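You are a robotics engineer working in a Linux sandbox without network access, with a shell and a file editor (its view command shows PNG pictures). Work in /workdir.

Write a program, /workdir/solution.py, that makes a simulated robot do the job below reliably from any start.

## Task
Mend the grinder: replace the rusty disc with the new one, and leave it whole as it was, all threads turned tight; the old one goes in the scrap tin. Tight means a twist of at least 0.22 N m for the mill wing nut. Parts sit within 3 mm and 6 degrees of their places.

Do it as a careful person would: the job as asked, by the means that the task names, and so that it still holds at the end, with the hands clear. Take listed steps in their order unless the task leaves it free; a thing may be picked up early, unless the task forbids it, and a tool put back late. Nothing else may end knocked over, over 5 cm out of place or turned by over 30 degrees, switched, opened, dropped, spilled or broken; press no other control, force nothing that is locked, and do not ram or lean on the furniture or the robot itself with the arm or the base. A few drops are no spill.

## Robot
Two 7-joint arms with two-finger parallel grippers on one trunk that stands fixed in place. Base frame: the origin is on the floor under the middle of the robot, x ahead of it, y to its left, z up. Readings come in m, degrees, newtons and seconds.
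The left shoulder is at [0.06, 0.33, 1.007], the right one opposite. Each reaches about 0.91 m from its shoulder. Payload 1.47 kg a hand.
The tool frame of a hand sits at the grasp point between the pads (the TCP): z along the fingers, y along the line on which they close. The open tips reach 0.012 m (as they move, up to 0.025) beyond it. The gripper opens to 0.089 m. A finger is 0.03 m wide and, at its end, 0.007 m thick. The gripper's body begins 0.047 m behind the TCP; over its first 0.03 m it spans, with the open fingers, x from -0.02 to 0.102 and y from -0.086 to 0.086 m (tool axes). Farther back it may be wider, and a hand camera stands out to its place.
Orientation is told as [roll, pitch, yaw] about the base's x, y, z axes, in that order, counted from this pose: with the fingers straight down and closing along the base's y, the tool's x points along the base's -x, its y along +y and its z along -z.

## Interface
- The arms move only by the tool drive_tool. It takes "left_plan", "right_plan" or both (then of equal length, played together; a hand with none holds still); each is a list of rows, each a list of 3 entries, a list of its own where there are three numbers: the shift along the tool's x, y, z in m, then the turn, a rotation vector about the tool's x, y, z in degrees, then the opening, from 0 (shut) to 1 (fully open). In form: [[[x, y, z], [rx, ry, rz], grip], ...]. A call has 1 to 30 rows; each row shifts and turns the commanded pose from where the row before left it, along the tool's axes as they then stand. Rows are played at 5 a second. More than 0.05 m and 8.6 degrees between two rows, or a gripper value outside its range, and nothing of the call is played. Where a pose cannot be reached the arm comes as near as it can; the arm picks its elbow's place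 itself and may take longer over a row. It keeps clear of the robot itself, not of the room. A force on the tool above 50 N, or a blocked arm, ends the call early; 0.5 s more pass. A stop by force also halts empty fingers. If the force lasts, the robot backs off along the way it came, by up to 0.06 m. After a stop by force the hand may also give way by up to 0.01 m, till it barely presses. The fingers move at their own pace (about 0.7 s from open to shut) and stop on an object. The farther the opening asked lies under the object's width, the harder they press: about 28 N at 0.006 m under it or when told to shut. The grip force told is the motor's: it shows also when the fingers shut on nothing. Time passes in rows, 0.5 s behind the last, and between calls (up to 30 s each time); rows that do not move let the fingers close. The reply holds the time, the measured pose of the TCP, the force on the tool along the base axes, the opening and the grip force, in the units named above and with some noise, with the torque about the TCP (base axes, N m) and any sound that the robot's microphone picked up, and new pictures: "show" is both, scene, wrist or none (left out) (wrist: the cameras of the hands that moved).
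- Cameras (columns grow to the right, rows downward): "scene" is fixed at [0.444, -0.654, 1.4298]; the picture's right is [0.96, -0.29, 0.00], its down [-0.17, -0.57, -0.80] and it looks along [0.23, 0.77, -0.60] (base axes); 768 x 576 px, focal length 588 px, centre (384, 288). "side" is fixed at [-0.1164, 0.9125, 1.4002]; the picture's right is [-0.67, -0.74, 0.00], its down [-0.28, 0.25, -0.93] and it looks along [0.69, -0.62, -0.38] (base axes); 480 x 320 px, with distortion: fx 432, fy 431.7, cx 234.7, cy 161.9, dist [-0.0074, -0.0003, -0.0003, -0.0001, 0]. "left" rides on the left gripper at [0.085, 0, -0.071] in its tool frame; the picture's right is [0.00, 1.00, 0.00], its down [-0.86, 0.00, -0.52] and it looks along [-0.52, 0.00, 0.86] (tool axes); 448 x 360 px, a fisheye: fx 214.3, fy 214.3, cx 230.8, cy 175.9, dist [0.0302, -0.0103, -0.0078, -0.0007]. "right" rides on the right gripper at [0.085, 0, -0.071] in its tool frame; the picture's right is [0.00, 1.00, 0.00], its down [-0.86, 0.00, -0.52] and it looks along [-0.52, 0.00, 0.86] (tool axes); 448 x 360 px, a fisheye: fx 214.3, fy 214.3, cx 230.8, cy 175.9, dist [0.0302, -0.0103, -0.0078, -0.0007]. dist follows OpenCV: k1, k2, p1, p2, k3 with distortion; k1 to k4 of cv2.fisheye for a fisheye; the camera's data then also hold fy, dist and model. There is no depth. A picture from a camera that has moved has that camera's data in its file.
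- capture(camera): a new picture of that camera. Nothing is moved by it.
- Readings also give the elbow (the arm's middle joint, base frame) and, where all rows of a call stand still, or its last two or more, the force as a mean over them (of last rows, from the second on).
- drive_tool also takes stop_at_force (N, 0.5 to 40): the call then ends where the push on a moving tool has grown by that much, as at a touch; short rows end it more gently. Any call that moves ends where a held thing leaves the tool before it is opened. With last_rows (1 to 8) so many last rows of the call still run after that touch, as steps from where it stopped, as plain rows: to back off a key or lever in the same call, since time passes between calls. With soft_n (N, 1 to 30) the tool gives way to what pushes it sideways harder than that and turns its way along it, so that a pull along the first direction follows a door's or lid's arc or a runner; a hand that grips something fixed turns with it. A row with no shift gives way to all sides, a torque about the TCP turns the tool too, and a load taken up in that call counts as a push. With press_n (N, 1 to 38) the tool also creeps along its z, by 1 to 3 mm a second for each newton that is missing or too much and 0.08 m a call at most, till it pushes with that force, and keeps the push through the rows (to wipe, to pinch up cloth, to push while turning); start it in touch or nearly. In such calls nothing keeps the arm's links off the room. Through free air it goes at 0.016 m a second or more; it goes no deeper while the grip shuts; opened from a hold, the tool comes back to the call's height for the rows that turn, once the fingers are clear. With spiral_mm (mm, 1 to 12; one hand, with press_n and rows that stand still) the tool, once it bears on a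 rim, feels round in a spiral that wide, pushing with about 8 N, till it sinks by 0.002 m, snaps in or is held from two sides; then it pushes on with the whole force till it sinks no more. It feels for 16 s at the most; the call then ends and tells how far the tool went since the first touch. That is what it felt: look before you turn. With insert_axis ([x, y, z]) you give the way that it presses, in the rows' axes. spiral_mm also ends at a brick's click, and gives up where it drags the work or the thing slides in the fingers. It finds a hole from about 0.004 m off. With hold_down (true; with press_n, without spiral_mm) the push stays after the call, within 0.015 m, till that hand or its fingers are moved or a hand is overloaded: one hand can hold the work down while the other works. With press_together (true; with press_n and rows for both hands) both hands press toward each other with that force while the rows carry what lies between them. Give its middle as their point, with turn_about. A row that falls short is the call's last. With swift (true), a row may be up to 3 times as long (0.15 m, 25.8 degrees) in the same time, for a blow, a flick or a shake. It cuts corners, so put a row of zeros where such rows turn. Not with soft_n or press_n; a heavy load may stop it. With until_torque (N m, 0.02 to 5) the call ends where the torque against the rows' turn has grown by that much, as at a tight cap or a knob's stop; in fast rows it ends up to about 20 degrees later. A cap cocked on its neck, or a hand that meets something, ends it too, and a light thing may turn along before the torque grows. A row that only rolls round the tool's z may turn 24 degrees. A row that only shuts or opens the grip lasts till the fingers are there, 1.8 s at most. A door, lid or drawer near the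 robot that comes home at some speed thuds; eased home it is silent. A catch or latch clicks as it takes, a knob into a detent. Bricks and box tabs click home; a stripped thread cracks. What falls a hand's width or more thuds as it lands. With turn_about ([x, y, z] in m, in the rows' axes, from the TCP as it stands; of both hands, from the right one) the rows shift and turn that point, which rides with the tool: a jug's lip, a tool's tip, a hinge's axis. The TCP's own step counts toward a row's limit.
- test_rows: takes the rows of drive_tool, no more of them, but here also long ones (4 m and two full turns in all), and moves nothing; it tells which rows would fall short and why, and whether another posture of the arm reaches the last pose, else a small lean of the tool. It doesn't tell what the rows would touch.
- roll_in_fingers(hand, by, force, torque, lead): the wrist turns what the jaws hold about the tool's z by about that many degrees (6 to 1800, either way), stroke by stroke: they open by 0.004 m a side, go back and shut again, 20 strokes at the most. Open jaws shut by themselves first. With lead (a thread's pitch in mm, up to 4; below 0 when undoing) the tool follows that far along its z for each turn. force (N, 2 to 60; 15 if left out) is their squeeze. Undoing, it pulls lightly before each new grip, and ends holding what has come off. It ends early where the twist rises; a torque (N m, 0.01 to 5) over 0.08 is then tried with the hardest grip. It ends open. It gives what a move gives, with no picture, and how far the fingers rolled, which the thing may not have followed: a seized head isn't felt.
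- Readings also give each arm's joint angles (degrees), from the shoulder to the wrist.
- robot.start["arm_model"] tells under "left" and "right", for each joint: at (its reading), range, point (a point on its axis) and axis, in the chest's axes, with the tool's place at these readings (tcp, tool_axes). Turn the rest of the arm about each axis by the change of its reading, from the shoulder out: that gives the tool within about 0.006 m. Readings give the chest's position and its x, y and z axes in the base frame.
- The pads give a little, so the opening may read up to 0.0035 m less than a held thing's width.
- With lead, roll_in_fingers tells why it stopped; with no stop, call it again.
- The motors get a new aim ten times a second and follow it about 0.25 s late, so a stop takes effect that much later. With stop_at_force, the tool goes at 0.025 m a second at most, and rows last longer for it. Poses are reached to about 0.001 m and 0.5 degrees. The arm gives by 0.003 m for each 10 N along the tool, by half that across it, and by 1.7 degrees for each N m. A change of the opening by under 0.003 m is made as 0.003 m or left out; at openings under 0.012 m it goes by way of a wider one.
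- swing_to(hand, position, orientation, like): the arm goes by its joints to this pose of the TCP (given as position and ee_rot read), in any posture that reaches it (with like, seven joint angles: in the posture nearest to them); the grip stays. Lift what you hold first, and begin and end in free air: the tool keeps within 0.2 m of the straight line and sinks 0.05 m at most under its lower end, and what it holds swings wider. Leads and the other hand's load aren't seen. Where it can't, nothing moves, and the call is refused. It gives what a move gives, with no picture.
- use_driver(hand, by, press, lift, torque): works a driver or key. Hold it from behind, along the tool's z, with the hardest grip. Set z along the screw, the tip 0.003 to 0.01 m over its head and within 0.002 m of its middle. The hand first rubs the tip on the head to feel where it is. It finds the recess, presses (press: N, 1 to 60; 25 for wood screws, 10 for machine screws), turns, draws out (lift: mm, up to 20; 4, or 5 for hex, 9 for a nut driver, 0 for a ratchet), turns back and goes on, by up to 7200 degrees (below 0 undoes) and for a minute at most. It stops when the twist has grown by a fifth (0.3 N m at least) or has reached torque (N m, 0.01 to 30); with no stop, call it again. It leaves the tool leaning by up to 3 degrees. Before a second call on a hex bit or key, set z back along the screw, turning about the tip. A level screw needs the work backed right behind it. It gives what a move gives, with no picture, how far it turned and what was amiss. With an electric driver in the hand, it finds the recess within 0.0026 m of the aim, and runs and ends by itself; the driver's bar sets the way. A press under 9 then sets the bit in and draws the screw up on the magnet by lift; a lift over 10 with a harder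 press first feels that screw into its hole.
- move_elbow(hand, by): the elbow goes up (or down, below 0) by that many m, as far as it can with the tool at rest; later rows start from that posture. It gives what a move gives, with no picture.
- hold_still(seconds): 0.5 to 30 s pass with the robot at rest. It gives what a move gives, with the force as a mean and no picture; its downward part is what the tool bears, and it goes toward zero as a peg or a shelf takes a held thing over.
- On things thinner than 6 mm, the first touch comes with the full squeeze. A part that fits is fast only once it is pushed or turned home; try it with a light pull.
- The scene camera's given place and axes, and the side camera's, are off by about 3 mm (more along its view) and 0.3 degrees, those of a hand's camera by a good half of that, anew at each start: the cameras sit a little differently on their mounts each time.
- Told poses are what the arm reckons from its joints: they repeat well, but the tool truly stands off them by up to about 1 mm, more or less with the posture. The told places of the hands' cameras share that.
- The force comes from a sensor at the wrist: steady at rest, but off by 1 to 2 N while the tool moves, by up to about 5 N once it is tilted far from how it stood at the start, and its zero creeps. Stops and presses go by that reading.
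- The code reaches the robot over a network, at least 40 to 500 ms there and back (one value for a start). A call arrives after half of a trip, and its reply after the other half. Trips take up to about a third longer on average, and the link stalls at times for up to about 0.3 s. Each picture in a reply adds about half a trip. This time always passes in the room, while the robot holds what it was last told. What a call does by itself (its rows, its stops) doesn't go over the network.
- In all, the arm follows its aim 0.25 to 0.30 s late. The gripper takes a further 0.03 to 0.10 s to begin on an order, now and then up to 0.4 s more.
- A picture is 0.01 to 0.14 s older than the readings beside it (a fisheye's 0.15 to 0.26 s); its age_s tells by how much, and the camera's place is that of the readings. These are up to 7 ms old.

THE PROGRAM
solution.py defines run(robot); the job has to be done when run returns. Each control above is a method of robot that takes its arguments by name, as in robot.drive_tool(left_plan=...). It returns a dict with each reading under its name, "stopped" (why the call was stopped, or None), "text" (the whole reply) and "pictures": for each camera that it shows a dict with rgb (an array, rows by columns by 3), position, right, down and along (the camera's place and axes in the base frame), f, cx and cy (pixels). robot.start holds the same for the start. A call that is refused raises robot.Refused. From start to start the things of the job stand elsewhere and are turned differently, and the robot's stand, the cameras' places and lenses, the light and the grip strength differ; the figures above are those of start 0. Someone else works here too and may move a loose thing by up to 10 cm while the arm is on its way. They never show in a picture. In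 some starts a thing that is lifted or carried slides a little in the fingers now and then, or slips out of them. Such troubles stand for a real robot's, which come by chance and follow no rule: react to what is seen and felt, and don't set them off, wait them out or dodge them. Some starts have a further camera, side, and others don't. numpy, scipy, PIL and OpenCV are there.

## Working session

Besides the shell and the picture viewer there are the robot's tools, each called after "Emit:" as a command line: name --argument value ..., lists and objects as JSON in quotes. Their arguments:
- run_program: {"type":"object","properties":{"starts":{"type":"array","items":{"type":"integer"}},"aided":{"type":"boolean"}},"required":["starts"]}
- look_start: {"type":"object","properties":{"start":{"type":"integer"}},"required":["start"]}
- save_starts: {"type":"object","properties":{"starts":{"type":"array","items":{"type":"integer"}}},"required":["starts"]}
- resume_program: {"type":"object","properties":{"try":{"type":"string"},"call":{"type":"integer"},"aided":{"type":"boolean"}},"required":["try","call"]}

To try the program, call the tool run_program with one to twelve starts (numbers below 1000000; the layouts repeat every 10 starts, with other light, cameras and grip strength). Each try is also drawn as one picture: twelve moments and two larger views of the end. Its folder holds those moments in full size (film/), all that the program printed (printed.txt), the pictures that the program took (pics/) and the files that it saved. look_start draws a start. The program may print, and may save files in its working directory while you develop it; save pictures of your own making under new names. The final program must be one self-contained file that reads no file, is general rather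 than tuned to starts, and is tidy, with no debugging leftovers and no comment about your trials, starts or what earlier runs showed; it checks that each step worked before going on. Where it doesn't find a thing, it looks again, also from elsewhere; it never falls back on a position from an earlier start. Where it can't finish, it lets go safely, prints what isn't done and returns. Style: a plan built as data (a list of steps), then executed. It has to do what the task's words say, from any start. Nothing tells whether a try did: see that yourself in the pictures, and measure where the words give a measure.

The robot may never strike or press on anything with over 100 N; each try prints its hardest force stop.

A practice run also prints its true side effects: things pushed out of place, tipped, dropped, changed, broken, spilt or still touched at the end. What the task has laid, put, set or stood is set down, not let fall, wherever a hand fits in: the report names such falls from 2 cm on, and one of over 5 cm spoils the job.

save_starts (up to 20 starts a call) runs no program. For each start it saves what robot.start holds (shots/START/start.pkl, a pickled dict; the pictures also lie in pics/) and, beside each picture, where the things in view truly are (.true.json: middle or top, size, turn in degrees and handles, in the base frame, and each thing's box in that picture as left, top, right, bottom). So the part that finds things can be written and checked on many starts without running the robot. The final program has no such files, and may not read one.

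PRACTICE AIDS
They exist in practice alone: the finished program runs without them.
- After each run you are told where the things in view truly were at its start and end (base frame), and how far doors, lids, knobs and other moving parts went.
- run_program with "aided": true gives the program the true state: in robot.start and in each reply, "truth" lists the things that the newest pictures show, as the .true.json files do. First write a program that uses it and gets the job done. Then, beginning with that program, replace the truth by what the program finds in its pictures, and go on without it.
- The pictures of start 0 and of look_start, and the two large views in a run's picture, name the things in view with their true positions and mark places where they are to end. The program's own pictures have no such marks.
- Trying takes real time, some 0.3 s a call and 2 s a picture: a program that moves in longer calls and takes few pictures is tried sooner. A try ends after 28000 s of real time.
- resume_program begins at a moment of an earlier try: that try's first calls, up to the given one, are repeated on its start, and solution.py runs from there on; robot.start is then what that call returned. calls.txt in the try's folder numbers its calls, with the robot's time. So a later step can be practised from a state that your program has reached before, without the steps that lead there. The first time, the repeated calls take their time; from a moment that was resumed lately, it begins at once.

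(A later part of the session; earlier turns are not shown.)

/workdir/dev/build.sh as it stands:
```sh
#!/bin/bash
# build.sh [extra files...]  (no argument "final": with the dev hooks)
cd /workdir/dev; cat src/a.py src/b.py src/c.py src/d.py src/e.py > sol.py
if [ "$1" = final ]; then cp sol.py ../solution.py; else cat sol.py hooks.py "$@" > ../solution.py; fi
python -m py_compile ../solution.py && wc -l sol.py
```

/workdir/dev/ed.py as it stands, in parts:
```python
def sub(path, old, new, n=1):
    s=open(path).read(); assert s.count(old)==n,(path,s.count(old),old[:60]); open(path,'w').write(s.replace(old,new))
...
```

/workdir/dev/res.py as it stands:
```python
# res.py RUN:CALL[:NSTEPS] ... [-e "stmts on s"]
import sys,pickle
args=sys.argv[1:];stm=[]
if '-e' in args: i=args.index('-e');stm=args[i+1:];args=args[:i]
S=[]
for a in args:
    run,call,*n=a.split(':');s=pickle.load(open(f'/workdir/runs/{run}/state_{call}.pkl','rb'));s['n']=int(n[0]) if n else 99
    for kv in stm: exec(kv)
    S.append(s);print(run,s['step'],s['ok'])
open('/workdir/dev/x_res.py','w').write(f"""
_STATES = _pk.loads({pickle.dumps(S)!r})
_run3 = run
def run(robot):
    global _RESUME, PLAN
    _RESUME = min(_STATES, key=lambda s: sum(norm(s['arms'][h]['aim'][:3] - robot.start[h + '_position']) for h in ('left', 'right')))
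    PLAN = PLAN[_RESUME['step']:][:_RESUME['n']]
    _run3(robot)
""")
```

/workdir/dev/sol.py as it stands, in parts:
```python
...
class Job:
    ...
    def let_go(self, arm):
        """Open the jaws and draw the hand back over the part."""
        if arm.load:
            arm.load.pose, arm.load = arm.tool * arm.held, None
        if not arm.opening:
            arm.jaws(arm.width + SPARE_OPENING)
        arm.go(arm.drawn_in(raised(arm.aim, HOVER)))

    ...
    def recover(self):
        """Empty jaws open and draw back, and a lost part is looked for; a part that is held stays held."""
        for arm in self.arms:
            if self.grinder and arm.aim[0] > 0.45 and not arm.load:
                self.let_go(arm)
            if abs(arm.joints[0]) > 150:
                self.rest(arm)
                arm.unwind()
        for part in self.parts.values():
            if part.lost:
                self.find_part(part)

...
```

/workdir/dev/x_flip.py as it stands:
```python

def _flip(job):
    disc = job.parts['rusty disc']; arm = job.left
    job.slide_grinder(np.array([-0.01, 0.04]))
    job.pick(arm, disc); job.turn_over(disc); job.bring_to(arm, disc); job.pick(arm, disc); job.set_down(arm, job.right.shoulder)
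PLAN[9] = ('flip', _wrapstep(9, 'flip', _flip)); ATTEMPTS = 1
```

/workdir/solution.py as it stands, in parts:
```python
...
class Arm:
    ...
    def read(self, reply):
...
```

```bash
cd /workdir/dev; tail -22 ../runs/044_start130/log.txt | grep -v "^    fit" | cut -c1-400; grep -n "RESTS" -A14 src/b.py | head -60; cat src/b.py | sed -n 1,184p
```

```text
57 554s r play<go<travel n7 [692.3 -34.1 815.6] y-96 e[-1.5 -3.5 24.2][-0.8 0.6 3.7] F[-0.7 -0.5 -0.1] T-0.01 w41.6 j175  right hand out of reach, approached as far as the arm can: row 4 (row 4: joint 1 at its end (1 is at
!!! Setback the right arm fell short of its aim
--- recover
58 554s r play<go<let_go n2 [691.3 -35.3 831.5] y-96 e[-1.0 -1.2 -16.1][0.1 -0.0 -0.1] F[-0.2 -0.8 0.1] T-0.02 w41.6 j175  right hand out of reach, approached as far as the arm can: row 1 (row 1: joint 1 at its end (1 is at
!!! recover Setback the right arm fell short of its aim
59 555s r play<go<let_go n2 [691.4 -35.7 844.9] y-96 e[0.1 -0.4 -18.6][0.0 0.0 0.0] F[0.1 -0.8 0.0] T0.00 w41.6 j176  right hand out of reach, approached as far as the arm can: row 1 (row 1: joint 1 at its end (1 is at
60 559s r play<go<travel n18 [379.3 -380.9 1058.0] y-96 e[-0.7 -0.9 -2.0][0.2 0.3 0.3] F[0.1 -0.8 0.0] T-0.01 w41.6 j93 
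mount [ 0.06  2.49  0.45 -0.03 -0.09 -0.04] real 225 sim 559.3
177:RESTS = {NUT: [lying(NUT), *(lying(LYING_NUT, 90, roll) for roll in range(-18, 19, 9)), lying(LYING_NUT, 123),
178-               lying(UPTURNED_NUT, 180)],
179-         CUP: [lying(CUP), lying(CUP, 90), lying(CUP, 180)],
180-         YOKE: [lying(YOKE), lying(YOKE, 97), *(lying(YOKE, pitch=pitch) for pitch in (160, 5, 11, 17, 23))],
181-         DISC: [lying(DISC), lying(DISC, 180),
182-                *(lying(DISC, tilt, roll) for tilt in (8, 17, 26) for roll in (0, 20, 40))]}
183-
184-
# ---------------------------------------------------------------- shapes (mm)

def circle(r, z, x=0.0, n=32):
    a = 2 * np.pi * (np.arange(n) + 0.5) / n
    return np.stack([x + r * np.cos(a), r * np.sin(a), np.full(n, float(z))], 1)


def hexagon(flats, z):
    return circle(flats / np.sqrt(3), z, n=6)


def rounded(a, b, r, z):
    corners = circle(r, z, n=16)
    return corners + np.sign(corners) * [a - r, b - r, 0]


def box(x0, x1, y0, y1, z0, z1):
    return [np.array([[x0, y0, z], [x1, y0, z], [x1, y1, z], [x0, y1, z]], float) for z in (z0, z1)]


def along(a, b, spacing):
    n = max(1, round(norm(b - a) / spacing))
    return a + np.outer((np.arange(n) + 0.5) / n, b - a)


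class Shape:
    """Convex solids, with points on those of their edges that show well in a picture."""

    def __init__(self, spacing=1.5):
        self.spacing = spacing * MM
        self.solids, self.hulls = [], []
        self.edges = np.zeros((0, 13))  # point, direction, the normals of its two faces, whether a crease counts
        self.points = np.zeros((0, 3))

    def edge(self, a, b, normal1, normal2, crease):
        points = along(a, b, self.spacing)
        rest = np.tile(np.r_[unit(b - a), normal1, normal2, crease], (len(points), 1))
        self.edges = np.vstack([self.edges, np.hstack([points, rest])])

    def solid(self, low, high, show=""):
        """Add the hull of two outlines. show: t, b, s for the contour of top, bottom, sides; T, S for creases too."""
        low, high = low * MM, high * MM
        low2, high2 = np.roll(low, -1, 0), np.roll(high, -1, 0)
        up = unit(high.mean(0) - low.mean(0))
        sides = unit(np.cross(low2 - low, high - low))
        sides *= np.sign(((low - low.mean(0)) * sides).sum(1))[:, None]
        self.solids.append((np.vstack([sides, up, -up]), np.r_[(sides * low).sum(1), up @ high[0], -up @ low[0]]))
        self.hulls.append(np.vstack([low, high]))
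        for i, side in enumerate(sides):
            if "t" in show.lower():
                self.edge(high[i], high2[i], side, up, "T" in show)
            if "b" in show:
                self.edge(low[i], low2[i], side, -up, False)
            if "s" in show.lower():
                self.edge(low[i], high[i], side, sides[i - 1], "S" in show)
        lines = zip([*low, *high, *low], [*low2, *high2, *high])
        points = np.vstack([self.points, low, high, *(along(a, b, 8 * MM) for a, b in lines)])
        self.points = points[np.unique(np.round(points / (6 * MM)), axis=0, return_index=True)[1]]
        return self

    def hole(self, outline, face=UP):
        """Add the rim of a hole in a face."""
        for a, b in zip(outline * MM, np.roll(outline, -1, 0) * MM):
            self.edge(a, b, face, face, True)
        return self

    def hides(self, points, eye):
        """Which of the points this shape hides from the eye (both in its own frame)."""
        hidden = np.zeros(len(points), bool)
        for normals, offsets in self.solids:
            start = points @ normals.T - offsets + 0.3 * MM
            slope = (eye - points) @ normals.T
            cross = -start / np.where(slope == 0, 1e-12, slope)
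            hidden |= np.where(slope < 0, cross, 0).max(1) < np.where(slope >= 0, cross, 1).min(1)
        return hidden

    def bounds(self, pose):
        points = pose.put(np.vstack(self.hulls))
        return points.min(0), points.max(0)

    def resting(self, R):
        """The pose in which it touches the level 0, turned like this, with its middle over the origin."""
        low, high = self.bounds(Pose(R=R))
        return Pose(-np.r_[(low + high)[:2] / 2, low[2]], R)

    def gap(self, points):
        """About how near the points (in its own frame) come to this shape; below 0 inside it."""
        return min((points @ normals.T - offsets).max(1).min() for normals, offsets in self.solids)


STUD_X = 66
STUD_TOP = 142
KNOB_TOP = 152


def body_shape():
    s = Shape()
    s.solid(circle(27, 0), circle(27, 64))
    s.solid(circle(47.9, 64, n=48), circle(47.9, 67.8, n=48), "T")
    s.solid(circle(44, 70, n=48), circle(44, 79, n=48), "T")
    s.solid(hexagon(12, 79), hexagon(12, 105)).solid(hexagon(12, 105), hexagon(9.8, 106), "T")
    s.solid(*box(-70, 70, -12, 12, 58, 68))
    for x in (-STUD_X, STUD_X):
        s.solid(circle(10.7, 68, x), circle(9, 118, x), "Ts")
        s.solid(circle(4.1, 118, x, 24), circle(4.1, STUD_TOP - 1, x, 24), "s")
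        s.solid(circle(4.1, STUD_TOP - 1, x, 24), circle(3.1, STUD_TOP, x, 24), "T")
    hopper = [circle(r, y, n=40)[:, [0, 2, 1]] + [0, 0, 36.8] for r, y in ((22.8, 30), (36.7, 97))]
    s.solid(*hopper, "ts")
    s.solid(*box(-33.5, 33.5, -82.5, -73.7, 0, 55.8), "T")
    s.solid(*box(-11, 11, -124, -27, 0, 20))
    return s.solid(*box(-10.6, 10.6, -131.6, -119.4, 0, 45.7), "T")


def disc_shape():
    s = Shape()
    s.solid(circle(44, 0, n=48), circle(44, 5.3, n=48), "tb").solid(circle(44, 5.3), circle(17, 9))
    return s.solid(hexagon(28, 9), hexagon(28, 21), "TS").hole(hexagon(12.7, 21)).hole(hexagon(12.7, 0), -UP)


def cup_shape():
    s = Shape(1.0).solid(circle(13, 0), circle(13, 13.5), "tbs").solid(circle(13, 13.5), circle(10.8, 16), "t")
    return s.hole(circle(7.7, 0), -UP)


def yoke_shape():
    s = Shape()
    s.solid(*box(-79, 79, -12, 12, 0, 7.2), "tbs").solid(circle(11, 8), circle(10, 18))
    s.solid(circle(8.6, 22), circle(8.6, 32.2), "ts").solid(circle(8.6, 32.2), circle(7.2, 34), "t")
    for x in (-STUD_X, STUD_X):
        s.hole(circle(4.5, 7.2, x, 24)).hole(circle(4.5, 0, x, 24), -UP)
    return s


def nut_shape(hub="Ts", wings="tbs", one_face=False):
    s = Shape(1.0)
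    s.solid(circle(8.2, 0), circle(8.6, 11.7), hub).hole(circle(4.2, 11.7, n=24)).hole(circle(4.2, 0, n=24), -UP)
    wing = np.array([[8, 0, 2], [13.1, 0, 4.6], [18.5, 0, 11.8], [18.5, 0, 19.8], [16.2, 0, 21.6], [12, 0, 20.8],
                     [8, 0, 13.1]])
    for side in (-1, 1):
        s.solid(wing * [side, 1, 1] - [0, 2, 0], wing * [side, 1, 1] + [0, 2, 0], wings)
    if one_face:  # the other one lies down and mirrors the board
        s.edges = s.edges[s.edges[:, 1] > 0]
    return s


def lying(shape, tilt=0, roll=0, pitch=0):
    return shape, shape.resting(turn([tilt, pitch, 0]) @ turn([0, 0, roll]))


def tip_length(width):
    """How far the finger tips stand beyond the TCP at this opening."""
    return MM * np.interp(width / MM, [0, 17, 35, 45, 55, 70, 89], [24.2, 24.9, 24.4, 23.4, 21.8, 18.3, 12.1])


def corner_dip(lean):
    """How much lower a corner of the finger tips gets when the hand leans about the line on which they close."""
    a = np.radians(abs(lean))
    return MM * (15 * np.sin(a) - 24.9 * (1 - np.cos(a)))


def hand_shape(width, whole=False):
    """The gripper as its camera sees it, or the whole of it with that camera and the wrist."""
    s, half, tip = Shape(), width / MM / 2, tip_length(width) / MM
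    for side in (-1, 1):
        for x, inner, outer, back, front in ((16, -0.3, 8.5, -45, 0.5), (18, 4, 15, -45, -16), (20, 2, 38, -95, -36)):
            s.solid(*box(-x, x, side * (half + inner), side * (half + outer), tip + back, tip + front))
    span = 66 + 0.46 * half if whole else half + 42
    s.solid(*box(-21, 40, -span, span, -200, -47)).solid(*box(-46, 40, -46, 46, -200, -77))
    return s.solid(*box(40, 102, -40, 40, -200, -47)).solid(*box(-55, 55, -55, 55, -300, -200)) if whole else s


BODY, DISC, CUP, YOKE, NUT = body_shape(), disc_shape(), cup_shape(), yoke_shape(), nut_shape()
KNOB = Shape().solid(circle(8, 23), circle(8, 32))
TIN = Shape(2.5).solid(rounded(75, 65, 11, 19), rounded(75, 65, 11, 22), "t")  # its rim
LYING_NUT, UPTURNED_NUT = nut_shape("Tb", "T", one_face=True), nut_shape("b")
# The ways in which a part may lie: [(shape to look for, pose)]. The yoke and the disc may lie propped on something.
RESTS = {NUT: [lying(NUT), *(lying(LYING_NUT, 90, roll) for roll in range(-18, 19, 9)), lying(LYING_NUT, 123),
               lying(UPTURNED_NUT, 180)],
         CUP: [lying(CUP), lying(CUP, 90), lying(CUP, 180)],
         YOKE: [lying(YOKE), lying(YOKE, 97), *(lying(YOKE, pitch=pitch) for pitch in (160, 5, 11, 17, 23))],
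         DISC: [lying(DISC), lying(DISC, 180),
                *(lying(DISC, tilt, roll) for tilt in (8, 17, 26) for roll in (0, 20, 40))]}
```

```bash
cd /workdir/dev; cat ed.py; cat > p16.py <<'EOF'
from ed import *
sub(b, "for pitch in (160, 5, 11, 17, 23))]", "for pitch in (160, 180, 5, 11, 17, 23))]")
sub(e, """            if self.grinder and arm.aim[0] > 0.45 and not arm.load:
                self.let_go(arm)
            if abs(arm.joints[0]) > 150:
""", """            if self.grinder and arm.aim[0] > 0.45 and not arm.load:
                with suppress(Setback):  # a joint at its end may cut this short
                    self.let_go(arm)
            if abs(arm.joints[0]) > 150:
""")
EOF
python p16.py; ls ../runs/044_start130/state*; python res.py 044_start130:53:1 -e "s['step']=6" && ./build.sh x_res.py; cat t34.py | head -40
```

```text
def sub(path, old, new, n=1):
    s=open(path).read(); assert s.count(old)==n,(path,s.count(old),old[:60]); open(path,'w').write(s.replace(old,new))
def between(path,a,b,new):
    s=open(path).read();i=s.index(a);j=s.index(b,i);open(path,'w').write(s[:i]+new+s[j:])
a,b,c,d,e=[f'/workdir/dev/src/{x}.py' for x in 'abcde']
../runs/044_start130/state_52.pkl
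../runs/044_start130/state_57.pkl
from dv2 import *
import dv2,os,sys,time
H={DISC:.0105,CUP:.008,YOKE:.017}
def check(run,k,name,quiet=False):
    recs(run)[k]['state']['job'].setdefault('scrapped',False);d,v,j=scene(run,k);part=j.parts[name];t0=time.time()
    T=[t for t in d['truth'] if name.split()[-1] in t['name'] and (part.shape is not DISC or name.split()[0] in t['name'])]
    if not T: return
    t=T[0];ok=j.sight_loose(v,part)
    e=(part.pose.put([0,0,H[part.shape]])-t['centre'])*1e3;on=v.tinted(part.shape,part.pose,part.material)[0]
    bad=not ok or norm(e)>4 or abs(part.pose.tilt-t['tilt'])>3
    if bad or not quiet: print(run[1:3]+'_'+run[9:],k,d['who'][:6],name,ok,e.round(1),'tilt',round(part.pose.tilt),t['tilt'],'on',round(on,2),f'{time.time()-t0:.0f}s',flush=True)
    return name,ok,on,bad
if __name__=='__main__':
    R=[]
    for run in sorted(os.listdir('../runs'))[int(sys.argv[1])::2]:
        if run[:3] not in ('022','033'): continue
        n={}
        for k,d in enumerate(recs(run)):
            if not d['truth'] or d['who'][:5] not in ('reach','set_d','scrap'): continue
            for name,p in d['state']['parts'].items():
                if name!='yoke' or p['mounted'] or p['lost'] or not p['pose'] or ('Part',name) in [a['load'] for a in d['state']['arms'].values()]: continue
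                if norm(p['pose'][1][:2]-d['tool'][0][:2])<.04 and n.get(name,0)<4:
                    n[name]=n.get(name,0)+1;R.append(check(run,k,name,True))
        dv2._c.pop(run)
    for name in {r[0] for r in R if r}:
        L=[r for r in R if r and r[0]==name];print(name,len(L),'bad',sum(r[3] for r in L),'on',np.percentile([r[2] for r in L if not r[3]],[0,10,50]))Traceback (most recent call last):
  File "/workdir/dev/res.py", line 7, in <module>
    run,call,*n=a.split(':');s=pickle.load(open(f'/workdir/runs/{run}/state_{call}.pkl','rb'));s['n']=int(n[0]) if n else 99
                                           ~~~~^^^^^^^^^^^^^^^^^^^^^^^^^^^^^^^^^^^^^^^^^^^^^^
FileNotFoundError: [Errno 2] No such file or directory: '/workdir/runs/044_start130/state_53.pkl'
```

```bash
cd /workdir/dev; python res.py 044_start130:52:1 -e "s['step']=6" && ./build.sh x_res.py
```

```text
044_start130 6 False
1722 sol.py
```

Emit:
resume_program --try "044_start130" --call 274 --aided true

```text
start 130: the program ran to its end; ended at 644 s after 48 calls; force stops 0; side effects: none; picture: runs/045_start130/film.png
truly, at the start (base frame, m): spare corn grinder middle [0.694, 0.257, 0.801], turned -51.0 degrees; fixed grinding ring middle [0.708, 0.268, 0.804], turned -51.0 degrees; new disc middle [0.628, 0.059, 0.74], turned 76.0 degrees; brass thrust cup middle [0.708, 0.268, 0.838], turned -51.0 degrees; red mill yoke middle [0.708, 0.268, 0.865], turned -51.0 degrees; mill wing nut middle [0.667, 0.319, 0.867], turned -51.0 degrees; mill wing nut middle [0.749, 0.216, 0.867], turned -51.0 degrees; rusty disc middle [0.708, 0.268, 0.819], turned -51.0 degrees; scrap tin top [0.72, -0.203, 0.734], turned -92.0 degrees
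truly, at the end (base frame, m): spare corn grinder middle [0.631, 0.3, 0.801], turned -34.0 degrees; fixed grinding ring middle [0.642, 0.315, 0.804], turned -35.0 degrees; new disc middle [0.628, 0.059, 0.74], turned 76.0 degrees; brass thrust cup middle [0.641, 0.315, 0.838], turned -50.0 degrees; red mill yoke middle [0.622, 0.507, 0.747], turned 77.0 degrees; mill wing nut middle [0.708, 0.438, 0.741], turned 10.0 degrees; mill wing nut middle [0.729, 0.499, 0.741], turned 44.0 degrees; rusty disc middle [0.641, 0.315, 0.819], turned -51.0 degrees; scrap tin top [0.72, -0.203, 0.734], turned -92.0 degrees; mill board middle [0.712, 0.143, 0.725], turned -92.0 degrees
take off the yoke: the right arm fell short of its aim
The grinder is mended and the rusty disc lies in the scrap tin.
```

```bash
cd /workdir/dev; grep -v "^    fit" ../runs/045_start130/log.txt | sed 's/play<//; s/ e\[[^]]*\]\[[^]]*\]//' | grep -v "LOOK\|let_go" | cut -c1-150 | head -70
```

```text
--- recover
=== take off the yoke (t=540, call 1)
2 544s l go<travel n17 [379.2 379.8 1059.2] y150 F[0.1 0.0 0.5] T0.00 w88.8 j36 
3 548s r go<travel n18 [688.9 -48.7 812.3] y-99 F[0.1 -0.8 0.3] T0.03 w41.6 j168 
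5 551s r go<travel n6 [693.8 -36.2 812.9] y-95 F[-0.1 -0.8 0.2] T-0.01 w41.6 j175 
7 552s r go<reach_for n2 [693.8 -35.8 812.2] y-95 F[0.3 -0.5 0.2] T0.00 w41.6 j176  right hand out of reach, approached as far as the arm can: row 1 (
8 553s r feel<reach_for n8 [693.6 -35.9 803.9] y-96 F[0.1 -0.9 0.3] T0.00 w41.6 j175  right hand out of reach, approached as far as the arm can: row 3
!!! Setback the right arm fell short of its aim
--- recover
10 558s r go<travel n18 [378.4 -379.0 1061.5] y-96 F[-0.1 -1.1 0.1] T-0.02 w41.6 j92 
=== take off the yoke (t=560, call 11)
12 567s l go<travel n27 [693.6 -32.9 817.5] y85 F[0.0 0.9 0.6] T0.00 w41.6 j40 
14 568s l go<reach_for n2 [691.8 -36.8 810.1] y85 F[0.0 0.8 0.5] T0.00 w41.6 j40 
15 570s l feel<reach_for n7 [691.5 -36.9 785.2] y85 F[0.0 1.0 0.6] T0.00 w41.6 j40 
16 571s l jaws<take n1 [691.5 -36.8 785.2] y85 F[-0.1 0.8 0.5] T0.01 w24.0 j40 
17 572s l feel<take n2 [691.3 -36.2 789.4] y85 F[0.0 0.8 -1.2] T-0.01 w24.0 j40 
18 577s l go<travel n21 [381.0 381.2 1059.6] y85 F[-0.1 0.0 -1.4] T0.00 w24.0 j56 
19 581s l go<turn_over n18 [420.8 20.7 1060.1] y180 F[0.6 6.6 -2.8] T-0.09 w24.0 j100  lean[-0 -90] J[100 -47 -75 142 74 39 -43]
20 585s r go<turn_over n17 [403.2 -93.3 1059.4] y-174 F[0.4 -0.5 0.3] T0.12 w38.4 j56  lean[13 89] J[56 -29 -50 153 87 62 -61]
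21 589s r feel<turn_over n16 [412.3 -33.2 1059.9] y-173 F[0.7 -0.8 0.3] T0.14 w38.4 j64  lean[13 89] J[64 -22 -47 149 100 60 -66]
22 590s r jaws<turn_over n1 [412.2 -34.3 1059.3] y-174 F[0.4 -3.0 0.3] T0.10 w21.6 j64  lean[13 89] J[64 -22 -47 149 100 60 -65]
23 591s l jaws<turn_over n1 [420.5 20.4 1060.4] y180 F[1.0 6.5 -1.2] T-0.15 w88.8 j101  lean[-0 -90] J[101 -47 -76 142 75 39 -44]
24 592s l go<turn_over n3 [428.8 79.8 1060.2] y180 F[0.9 6.4 -1.2] T-0.13 w88.8 j90  lean[0 -90] J[90 -47 -76 144 65 47 -37]
25 598s l go<travel n24 [379.4 379.7 1059.9] y180 F[0.1 0.0 0.4] T0.00 w88.8 j44 
26 603s r go<travel n25 [380.0 -379.5 1060.0] y-173 F[0.0 -0.7 0.2] T-0.01 w21.6 j26 
27 608s r go<travel n20 [711.0 -42.1 791.1] y-186 F[-0.1 -1.0 0.2] T-0.01 w21.6 j30 
29 610s r go<set_down n2 [709.8 -42.2 788.9] y-186 F[0.2 -0.9 0.3] T-0.01 w21.6 j31 
30 612s r feel<set_down n8 [711.0 -41.3 763.6] y-186 F[-0.2 -1.0 0.5] T-0.02 w21.6 j31 stopped in row 8 (right hand): the force on the tool changed by
34 619s r go<travel n19 [379.3 -379.7 1060.0] y-186 F[0.3 -0.9 0.2] T-0.01 w40.0 j27 
35 625s l go<travel n26 [714.5 -41.5 790.8] y159 F[-0.1 -0.7 -0.1] T0.03 w41.6 j40 
37 626s l go<reach_for n2 [710.9 -42.3 783.1] y159 F[-0.2 -1.0 0.1] T0.03 w41.6 j41 
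38 628s l feel<reach_for n7 [711.5 -41.9 759.2] y159 F[-0.3 -0.8 0.2] T0.02 w41.6 j40 
39 630s l jaws<take n1 [711.6 -42.0 758.7] y159 F[-0.3 -0.7 0.1] T0.04 w24.0 j40 
40 630s l feel<take n2 [711.8 -41.6 762.5] y159 F[-0.3 -0.8 -1.7] T0.03 w24.0 j40 
41 637s l go<travel n30 [621.0 505.7 854.1] y257 F[-0.1 -0.7 -1.6] T0.00 w24.0 j29 
42 639s l go<travel n5 [621.3 505.3 783.8] y257 F[0.0 -0.9 -1.5] T0.00 w24.0 j26 
44 640s l go<set_down n2 [621.4 505.2 780.5] y257 F[-0.2 -1.2 -1.3] T0.00 w24.0 j26 
45 642s l feel<set_down n8 [622.2 505.3 758.4] y257 F[-0.2 -1.1 -1.5] T0.01 w24.0 j24 stopped in row 8 (left hand): the force on the tool changed by a
mount [ 0.06  2.49  0.45 -0.03 -0.09 -0.04] real 162 sim 644.1
```

```bash
cd /workdir/dev; python res.py 033_start137:209:1 && ./build.sh x_flip.py x_res.py
```

```text
033_start137 9 True
1722 sol.py
```

Emit:
resume_program --try "033_start137" --call 209 --aided true

```text
start 137: the program ran to its end; ended at 469 s after 47 calls; force stops 0; side effects: none; picture: runs/046_start137/film.png
truly, at the start (base frame, m): spare corn grinder middle [0.728, 0.316, 0.801], turned -113.0 degrees; fixed grinding ring middle [0.744, 0.31, 0.804], turned -113.0 degrees; new disc middle [0.612, -0.011, 0.74], turned 27.0 degrees; brass thrust cup middle [0.744, 0.31, 0.838], turned -113.0 degrees; red mill yoke middle [0.744, 0.31, 0.865], turned -113.0 degrees; mill wing nut middle [0.77, 0.37, 0.867], turned -113.0 degrees; mill wing nut middle [0.717, 0.249, 0.867], turned -113.0 degrees; rusty disc middle [0.744, 0.31, 0.819], turned -113.0 degrees; scrap tin top [0.767, -0.143, 0.734], turned -85.0 degrees
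truly, at the end (base frame, m): spare corn grinder middle [0.696, 0.349, 0.801], turned -112.0 degrees; fixed grinding ring middle [0.712, 0.342, 0.804], turned -112.0 degrees; new disc middle [0.612, -0.011, 0.74], turned 27.0 degrees; brass thrust cup middle [0.731, 0.461, 0.738], turned -4.0 degrees; red mill yoke middle [0.701, 0.519, 0.747], turned -163.0 degrees; mill wing nut middle [0.641, 0.57, 0.741], turned 83.0 degrees; mill wing nut middle [0.671, 0.441, 0.741], turned 101.0 degrees; rusty disc middle [0.631, 0.091, 0.74], turned -173.0 degrees; scrap tin top [0.767, -0.143, 0.734], turned -85.0 degrees; mill board middle [0.716, 0.199, 0.725], turned -85.0 degrees; scrap tin middle [0.767, -0.143, 0.741], turned -85.0 degrees; corn mill leaflet middle [1.086, 0.095, 0.853], turned -75.0 degrees
The grinder is mended and the rusty disc lies in the scrap tin.
```

```bash
cd /workdir/dev; grep -v "^    fit" ../runs/046_start137/log.txt | sed 's/play<//; s/ e\[[^]]*\]\[[^]]*\]//' | grep "===\|!!!\|turn_over\|take n\|set_down n8\|mount" | cut -c1-130 | head -40
```

```text
=== flip (t=0, call 0)
16 402s l jaws<take n1 [628.1 98.0 753.4] y115 F[0.3 0.0 0.1] T-0.01 w88.0 j12 
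17 403s l feel<take n2 [627.3 98.2 756.2] y115 F[0.0 0.0 -2.7] T0.00 w88.0 j11 
19 411s l go<turn_over n16 [421.0 21.0 1059.5] y180 F[-0.6 -0.8 -3.1] T0.15 w88.0 j4  lean[0 -90] J[4 -7 7 142 99 83 -46]
20 416s r go<turn_over n21 [420.9 -77.8 1059.8] y-210 F[-0.9 -1.6 -1.8] T-0.14 w46.0 j7  lean[-0 90] J[7 -8 -6 143 90 89 -16]
21 420s r feel<turn_over n15 [421.0 -17.9 1060.1] y-210 F[-1.1 -1.5 -1.9] T-0.15 w46.0 j12  lean[-0 90] J[12 -6 0 142 98 82 -16]
22 421s r jaws<turn_over n1 [420.9 -17.9 1060.2] y-209 F[-1.0 -1.7 -1.6] T-0.11 w28.0 j12  lean[-0 90] J[12 -6 0 142 98 82 -16]
23 422s l jaws<turn_over n1 [420.7 20.7 1059.7] y180 F[-0.8 -1.3 -1.3] T0.13 w88.8 j4  lean[0 -90] J[4 -7 7 142 99 83 -46]
24 423s l go<turn_over n3 [420.5 80.1 1060.0] y180 F[-0.8 -1.0 -0.3] T0.18 w88.8 j-1  lean[0 -90] J[-1 -8 1 144 91 90 -46]
28 LOOK 3 set_down<turn_over<run
30 444s r feel<set_down n8 [631.4 91.6 766.4] y-143 F[0.1 0.6 0.7] T0.04 w28.0 j34 stopped in row 8 (right hand): the force on the
33 LOOK 4 set_down<turn_over<run
39 462s l jaws<take n1 [630.0 89.4 766.8] y156 F[0.1 -0.3 0.3] T0.01 w28.0 j8 
40 463s l feel<take n2 [629.7 89.2 771.3] y156 F[0.0 -0.3 -2.7] T0.00 w28.0 j8 
44 467s l feel<set_down n8 [630.1 90.9 766.6] y157 F[-0.1 0.0 -1.9] T-0.01 w28.0 j7 stopped in row 8 (left hand): the force on the
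mount [-0.36  0.79  1.73 -0.14 -0.14 -0.01] real 169 sim 469.3
```

```bash
cd /workdir/dev; cat src/a.py src/c.py
```

```text
"""Mend the corn grinder: swap its rusty disc for the new one and put the old one in the scrap tin.

Things are found by their colour in the hand cameras, then measured by fitting models of their edges.
The job is the list PLAN at the end of this file. Lengths are in m (shapes in mm), angles in degrees.
"""
from contextlib import suppress
from dataclasses import dataclass
from itertools import product
from operator import itemgetter

import cv2
import numpy as np
from scipy.spatial import cKDTree
from scipy.spatial.transform import Rotation

MM = 0.001
UP = np.array([0.0, 0.0, 1.0])


class Setback(Exception):
    """A step didn't work this time."""


# ---------------------------------------------------------------- geometry

def turn(rotvec):
    return Rotation.from_rotvec(np.asarray(rotvec, float), degrees=True).as_matrix()


def norm(v):
    return np.linalg.norm(v, axis=-1)


def unit(v):
    return v / np.maximum(norm(v), 1e-12)[..., None]


def bearing(v):
    return float(np.degrees(np.arctan2(v[1], v[0])))


def wrap(angle, period=360.0):
    return (angle + period / 2) % period - period / 2


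def grid(radius, step):
    """Level offsets that fill a circle."""
    line = step * np.arange(-int(radius / step), int(radius / step) + 1)
    offsets = np.stack(np.meshgrid(line, line, 0.0), -1).reshape(-1, 3)
    return offsets[norm(offsets) <= radius]


class Pose:
    """A rigid placement; a * b puts b into a's frame."""

    def __init__(self, p=(0, 0, 0), R=None, yaw=0.0):
        self.p = np.array(p, float)
        self.R = turn([0, 0, yaw]) if R is None else R

    def __mul__(self, other):
        return Pose(self.put(other.p), self.R @ other.R)

    def inverse(self):
        return Pose(-self.R.T @ self.p, self.R.T)

    def put(self, points):
        return np.asarray(points, float) @ self.R.T + self.p

    def moved(self, shift=(0, 0, 0), rotvec=(0, 0, 0)):
        return Pose(self.p + shift, turn(rotvec) @ self.R)

    @property
    def yaw(self):
        return bearing(self.R[:, 0])

    @property
    def tilt(self):
        return float(np.degrees(np.arccos(np.clip(self.R[2, 2], -1, 1))))


# ---------------------------------------------------------------- pictures

# log(red / green) and log(green / blue) of each material, counted from the gripper's white housing.
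TINTS = {"wood": (0.20, 0.38), "dark wood": (0.29, 0.38), "tiles": (0.33, 0.55), "red": (0.85, 0.12),
         "rust": (0.44, 0.28), "steel": (0.02, 0.04), "brass": (0.25, 0.80), "blue": (-0.22, -0.19)}


def by_material(tint):
    nearest = norm(tint[:, :, None] - np.array(list(TINTS.values()))).argmin(2)
    return {material: nearest == k for k, material in enumerate(TINTS)}


class View:
    """A picture of a hand camera. mount corrects the camera's told place, in the tool's axes (mm, degrees)."""

    def __init__(self, picture, told, tool, width, mount):
        self.picture, self.told, self.tool, self.mount = picture, told, tool, mount
        self.hand = hand_shape(width)
        rgb = picture["rgb"].astype(np.float32)
        self.size = np.array(rgb.shape[1::-1])
        r, g, b = cv2.split(cv2.GaussianBlur(rgb, (0, 0), 0.6) * np.float32(100 / rgb.mean()))
        self.colour = cv2.merge([(r + g + b) / 6, r - g, g - b])
        tint = -np.diff(np.log(cv2.GaussianBlur(rgb, (0, 0), 1.0) + 6), axis=2)
        middle = self.size[0] // 2
        self.tint = tint - np.median(tint[-22:-4, middle - 35:middle + 35], (0, 1))
        wood = self.tint[by_material(self.tint)["wood"]]  # close over the board, the housing takes on its colour
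        self.materials = by_material(self.tint - (np.median(wood, 0) - TINTS["wood"] if len(wood) else 0))

    @property
    def camera(self):
        return self.told.moved(self.tool.R @ self.mount[:3] * MM, self.tool.R @ self.mount[3:])

    def bend(self, angle):
        return angle * np.polyval([*self.picture["dist"][3::-1], 1], np.minimum(angle, 1.3) ** 2)

    def project(self, points):
        camera, pic = self.camera, self.picture
        d = (points - camera.p) @ camera.R
        radius = self.bend(np.arctan2(norm(d[..., :2]), d[..., 2]))
        return unit(d[..., :2]) * radius[..., None] * (pic["f"], pic["fy"]) + (pic["cx"], pic["cy"])

    def on_level(self, pixels, z):
        """Where the rays of these pixels meet the level z."""
        camera, pic = self.camera, self.picture
        d = (pixels - (pic["cx"], pic["cy"])) / (pic["f"], pic["fy"])
        angles = np.linspace(0, 1.5, 150)
        angle = np.interp(norm(d), self.bend(angles), angles)[:, None]
        rays = np.hstack([unit(d) * np.sin(angle), np.cos(angle)]) @ camera.R.T
        return camera.p + rays * (z - camera.p[2]) / np.minimum(rays[:, 2:], -0.05)

    def inside(self, pixels):
        return ((pixels > 6) & (pixels < self.size - 6)).all(-1) & (norm(pixels - self.size / 2) < self.size[0] / 2)

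    @staticmethod
    def sample(image, pixels):
        return cv2.remap(image, pixels.astype(np.float32), None, cv2.INTER_LINEAR, borderMode=cv2.BORDER_REPLICATE)

    def covered_by(self, solids):
        """Mask of the pixels that the solids [(shape, pose)] cover."""
        mask = np.zeros(self.size[::-1], np.uint8)
        for shape, pose in solids:
            for hull in shape.hulls:
                cv2.fillConvexPoly(mask, cv2.convexHull(self.project(pose.put(hull)).round().astype(np.int32)), 1)
        return mask > 0

    def free_of(self, solids):
        """Mask of the pixels that are well clear of the hand and the solids."""
        mask = self.inside(np.indices(self.size).T) & ~self.covered_by([(self.hand, self.tool), *solids])
        return cv2.erode(mask.astype(np.uint8, order="C"), np.ones((5, 5), np.uint8)) > 0

    def tinted(self, shape, pose, material):
        """The shares of the pixels that have this material's tint, on a shape and in a ring round it."""
        mask = self.covered_by([(shape, pose)]).astype(np.uint8)
        inner, outer = (cv2.dilate(mask, np.ones((k, k), np.uint8)) for k in (5, 13))
        return [(self.materials[material] & area).sum() / max(area.sum(), 1) for area in (mask > 0, outer > inner)]

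    def plain(self, material):
        """Mask of the larger areas with this tint; of steel only the smooth ones, without the grooved plate."""
        contrast = cv2.morphologyEx(np.log(self.colour[..., 0] + 1), cv2.MORPH_GRADIENT, None)
        mask = (self.materials[material] & ((contrast < 0.14) | (material != "steel"))).astype(np.uint8)
        mask = cv2.morphologyEx(mask, cv2.MORPH_OPEN, np.ones((5, 5), np.uint8))
        return cv2.morphologyEx(mask, cv2.MORPH_CLOSE, np.ones((7, 7), np.uint8))

    def smooth(self, points, solids):
        """Whether a surface shows along this line of points, and is about as bright at each as at the next."""
        points = points[self.in_sight(points, solids)]
        if len(points) < 40:
            return False
        brightness = self.sample(self.colour, self.project(points)[None])[0, :, 0]
        return np.median(np.abs(np.diff(np.log(brightness)))) < 0.033

    def patches(self, material, z, others=(), thin=3, bridge=3):
        """Patches of a material's tint, taken to lie at the level z: [(pose, length, width)], largest first.

        Streaks under thin pixels wide are dropped, and gaps of up to bridge pixels are closed.
        """
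        mask = (self.materials[material] & self.free_of(others)).astype(np.uint8)
        mask = cv2.morphologyEx(mask, cv2.MORPH_OPEN, np.ones((thin, thin), np.uint8))
        mask = cv2.morphologyEx(mask, cv2.MORPH_CLOSE, np.ones((bridge, bridge), np.uint8))
        found = []
        outlines = cv2.findContours(mask, cv2.RETR_EXTERNAL, cv2.CHAIN_APPROX_NONE)[0]
        for outline in sorted(outlines, key=cv2.contourArea, reverse=True):
            if cv2.contourArea(outline) >= 12:
                centre, (a, b), yaw = cv2.minAreaRect(self.on_level(outline[:, 0], z)[:, :2].astype(np.float32))
                found.append((Pose((*centre, z), yaw=yaw if a > b else yaw + 90), max(a, b), min(a, b)))
        return found

    def in_sight(self, points, solids):
        """Which of the points are in the picture, and behind neither the hand nor these solids."""
        seen, eye = self.inside(self.project(points)), self.camera.p
        for shape, pose in ((self.hand, self.tool), *solids):
            back = pose.inverse()
            seen[seen] = ~shape.hides(back.put(points[seen]), back.put(eye))
        return seen

    def edges(self, shape, pose, others=()):
        """The shape's edge points that show here: their indices, and their normals in the picture."""
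        e = shape.edges
        sight = pose.inverse().put(self.camera.p) - e[:, :3]
        front1, front2 = (sight * e[:, 6:9]).sum(1) > 0, (sight * e[:, 9:12]).sum(1) > 0
        index = np.flatnonzero((front1 != front2) | (front1 & (e[:, 12] > 0)))
        points = pose.put(e[index, :3])
        tangent = self.project(points + MM * e[index, 3:6] @ pose.R.T) - self.project(points)
        seen = self.in_sight(points, [(shape, pose), *others]) & (norm(tangent) > 0.12)
        return index[seen], unit(tangent[seen, ::-1] * (1, -1))

    def nearest_edge(self, pixels, normals, reach):
        """The best colour edge within reach (pixels) along each normal: its place and its strength."""
        steps = np.arange(-reach - 1.5, reach + 1.51, 0.5)
        across = pixels[:, None] + steps[:, None] * normals[:, None]
        tangent = (normals[:, ::-1] * (1, -1))[:, None]
        profile = sum(self.sample(self.colour, across + k * tangent) for k in (-1, 0, 1)) / 3
        slope = norm(profile[:, 4:] - profile[:, :-4])
        left, mid, right, steps = slope[:, :-2], slope[:, 1:-1], slope[:, 2:], steps[3:-3]
        worth = np.where((mid >= left) & (mid > right), mid * np.exp(-(steps / reach) ** 2), 0)
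        best = (np.arange(len(pixels)), worth.argmax(1))
        peak = np.maximum(2 * mid[best] - left[best] - right[best], 1e-6)
        offset = steps[best[1]] + np.clip(0.25 * (right[best] - left[best]) / peak, -0.25, 0.25)
        return pixels + offset[:, None] * normals, np.where(worth[best] > 0, mid[best], 0)

    def match(self, shape, poses, shifts, others=()):
        """Of all these poses with all these shifts, the one whose edges show best."""
        best, best_score = poses[0], 0.0
        for pose in poses:
            index, normals = self.edges(shape, pose, others)
            if len(index) >= 10:
                stride = 1 + len(index) // 160
                index, normals = index[::stride], normals[::stride]
                pixels = self.project(pose.put(shape.edges[index, :3]) + shifts[:, None])
                slope = norm(self.sample(self.colour, pixels + normals) - self.sample(self.colour, pixels - normals))
                scores = (slope / (slope + 12)).sum(1) / (len(index) + 8)
                if scores.max() > best_score:
                    best, best_score = pose.moved(shifts[scores.argmax()]), scores.max()
        return best


# How far a fit may move a pose or the camera's mount: x, y, z in mm, then the turns about them; 0 holds it.
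LEVEL = (20, 20, 0, 0, 0, 20)
NEAR_LEVEL = (20, 20, 2, 0, 0, 20)
ANY_HEIGHT = (20, 20, 20, 0, 0, 20)
PROPPED = (20, 20, 3, 5, 5, 20)
ANY_WAY = (10, 10, 10, 10, 10, 10)
RIGID = (0, 0, 0, 0, 0, 0)
MOUNT_PLAY = (2, 2, 0, 0.2, 0.2, 0.2)
FAR_REACHES = (8, 6, 4, 3, 2, 2)  # how far a fit looks for edges, in pixels, round by round


def fit(views, shapes, pose, play=LEVEL, others=(), reaches=(4, 3, 2, 2), mount_play=RIGID, axes=np.eye(3)):
    """Move a pose till the edges of the shapes [(shape, place in that pose)] lie on those in the views.

    Gives the pose and the share of its edge points that were met. The camera's mount is corrected in place.
    """
    spread = np.array([*play, *mount_play], float)
    free = np.flatnonzero(spread)
    mount, first_mount = views[0].mount, views[0].mount.copy()
    x, share = np.zeros(12), 0.0

    def place(x):
        mount[:] = first_mount + x[6:]
        return pose.moved(axes @ x[:3] * MM, axes @ x[3:6])

    def misfit(x):
        now = place(x)
        return np.concatenate([((v.project(now.put(p)) - goal) * n).sum(1) for v, p, n, goal, _ in found])

    for reach in reaches:
        now, found = place(x), []
        solids = [(shape, now * at) for shape, at in shapes]
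        for view in views:
            for k, (shape, at) in enumerate(shapes):
                index, normals = view.edges(*solids[k], [*solids[:k], *solids[k + 1:], *others])
                if len(index):
                    points = at.put(shape.edges[index, :3])
                    goal, strength = view.nearest_edge(view.project(now.put(points)), normals, reach)
                    found.append((view, points, normals, goal, strength))
        if sum(len(f[1]) for f in found) < 15:
            return place(0 * x), 0.0
        strength = np.concatenate([f[4] for f in found])
        trust = 0.3 * strength ** 2 / (strength ** 2 + 10 ** 2)
        error = misfit(x)
        slopes = np.stack([(misfit(x + 0.05 * np.eye(12)[i]) - error) / 0.05 for i in free], 1)
        step = np.zeros(len(free))
        for _ in range(8):
            weight = trust / (1 + ((error + slopes @ step) / (0.3 * reach)) ** 2) ** 2
            normal = slopes.T @ (weight[:, None] * slopes) + np.diag(spread[free] ** -2.0)
            step = -np.linalg.solve(normal, slopes.T @ (weight * error) + x[free] / spread[free] ** 2)
        x[free] += step
        share = float(np.mean((np.abs(error + slopes @ step) < 1) & (strength > 5)))
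    return place(x), share


def fit_one(view, shape, pose, play=LEVEL, others=(), **options):
    return fit([view], [(shape, Pose())], pose, play, others, **options)


def fit_outline(views, shape, material, start):
    """A few rough poses, at any angle and some way from the start, in which a shape fills its tint in all views.

    Scatters a swarm of poses, keeps the best of them and scatters these, less widely each time.
    """
    rng, count, middle = np.random.default_rng(0), 400, shape.points.mean(0)
    points, evidence = shape.points[::2] - middle, []
    surroundings = Shape().solid(circle(90, -20), circle(90, 20)), Pose(start.p)
    for view in views:
        area, free = view.plain(material), view.free_of([])
        outline = np.argwhere((cv2.dilate(area, None) > area) & free & view.covered_by([surroundings]))[::12, ::-1]
        evidence.append((view, cv2.distanceTransform((free > area).astype(np.uint8), cv2.DIST_L2, 3), outline))
    p, R = start.p, Rotation.from_rotvec(rng.uniform(0, 2 * np.pi, (count, 1)) * UP) * Rotation.from_matrix(start.R)
    for spread in np.geomspace(1, 0.04, 16):
        p = p + 0.018 * spread * rng.normal(size=(count, 3))
        R = Rotation.from_rotvec(0.3 * spread * rng.normal(size=(count, 3))) * R
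        cost, limit = 1000.0 * (R.as_matrix()[:, 2, 2] < -0.3), 6 + 20 * spread
        for view, distance, outline in evidence:
            pixels = view.project(points @ R.inv().as_matrix() + p[:, None])
            cost += np.minimum(view.sample(distance, pixels), limit).mean(1)
            cost += sum(np.minimum(norm(pixels - pixel).min(1), limit) for pixel in outline) / 30
        best = np.repeat(np.argsort(cost)[:count // 20], 20)
        p, R = p[best], R[best]
    nudges = [Pose(3 * MM * rng.normal() * UP, turn(rng.normal(size=3) * (5, 5, 0))) for _ in range(9)]
    return [Pose(p[0], R[0].as_matrix()) * nudge * Pose(-middle, yaw=20 * k * (shape is DISC))
            for k, nudge in enumerate(nudges)]


def turned(pose, angles):
    return [pose.moved(rotvec=(0, 0, angle)) for angle in angles]


def board_outline(view, grinder, others):
    """The outline of the pale board that the grinder stands on."""
    pixels = np.indices(view.size).T
    distance = norm(view.on_level(pixels.reshape(-1, 2), grinder.p[2]) - grinder.p).reshape(pixels.shape[:2])
    red, yellow = cv2.split(cv2.GaussianBlur(view.tint, (0, 0), 1.5))
    wood = view.free_of(others) & (yellow > 0.2) & (yellow < 0.55) & (distance < 0.7)
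    hue, around = red / np.maximum(yellow, 0.2), wood & (distance < 0.14)
    pale = (wood & (hue < np.median(hue[around]) + 0.1)).astype(np.uint8)
    count, labels = cv2.connectedComponents(cv2.morphologyEx(pale, cv2.MORPH_OPEN, np.ones((9, 9), np.uint8)))
    touching = np.flatnonzero(np.bincount(labels[around], minlength=count)[1:] > 0.01 * around.sum()) + 1
    if not len(touching):
        return None
    return cv2.convexHull(view.on_level(pixels[np.isin(labels, touching)], grinder.p[2])[:, :2].astype(np.float32))
```

```bash
cd /workdir/dev; rm -rf src_v8; cp -r src src_v8; ./build.sh final; cd /workdir; awk 'length>120' solution.py | wc -l; grep -n "open(\|pickle\|truth\|import \|print(" solution.py; python -m pyflakes solution.py 2>&1 | head; python - <<'EOF'
import ast,re,collections
src=open('/workdir/solution.py').read();t=ast.parse(src)
defs=[n.name for n in ast.walk(t) if isinstance(n,(ast.FunctionDef,ast.ClassDef))]
for n in t.body:
    if isinstance(n,ast.Assign):
        for x in ast.walk(n.targets[0]):
            if isinstance(x,ast.Name): defs.append(x.id)
print([d for d in defs if len(re.findall(r'\b'+d+r'\b',src))<2])
EOF
```

```text
1722 sol.py
0
6:from contextlib import suppress
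7:from dataclasses import dataclass
8:from itertools import product
9:from operator import itemgetter
11:import cv2
12:import numpy as np
13:from scipy.spatial import cKDTree
14:from scipy.spatial.transform import Rotation
1717:                print(f"{words}: {setback}")
1720:            print("Not done: " + "; ".join(entry[0] for entry in PLAN[index:]))
1722:    print("The grinder is mended and the rusty disc lies in the scrap tin.")
python3.13: No module named pyflakes
['__mul__']
```

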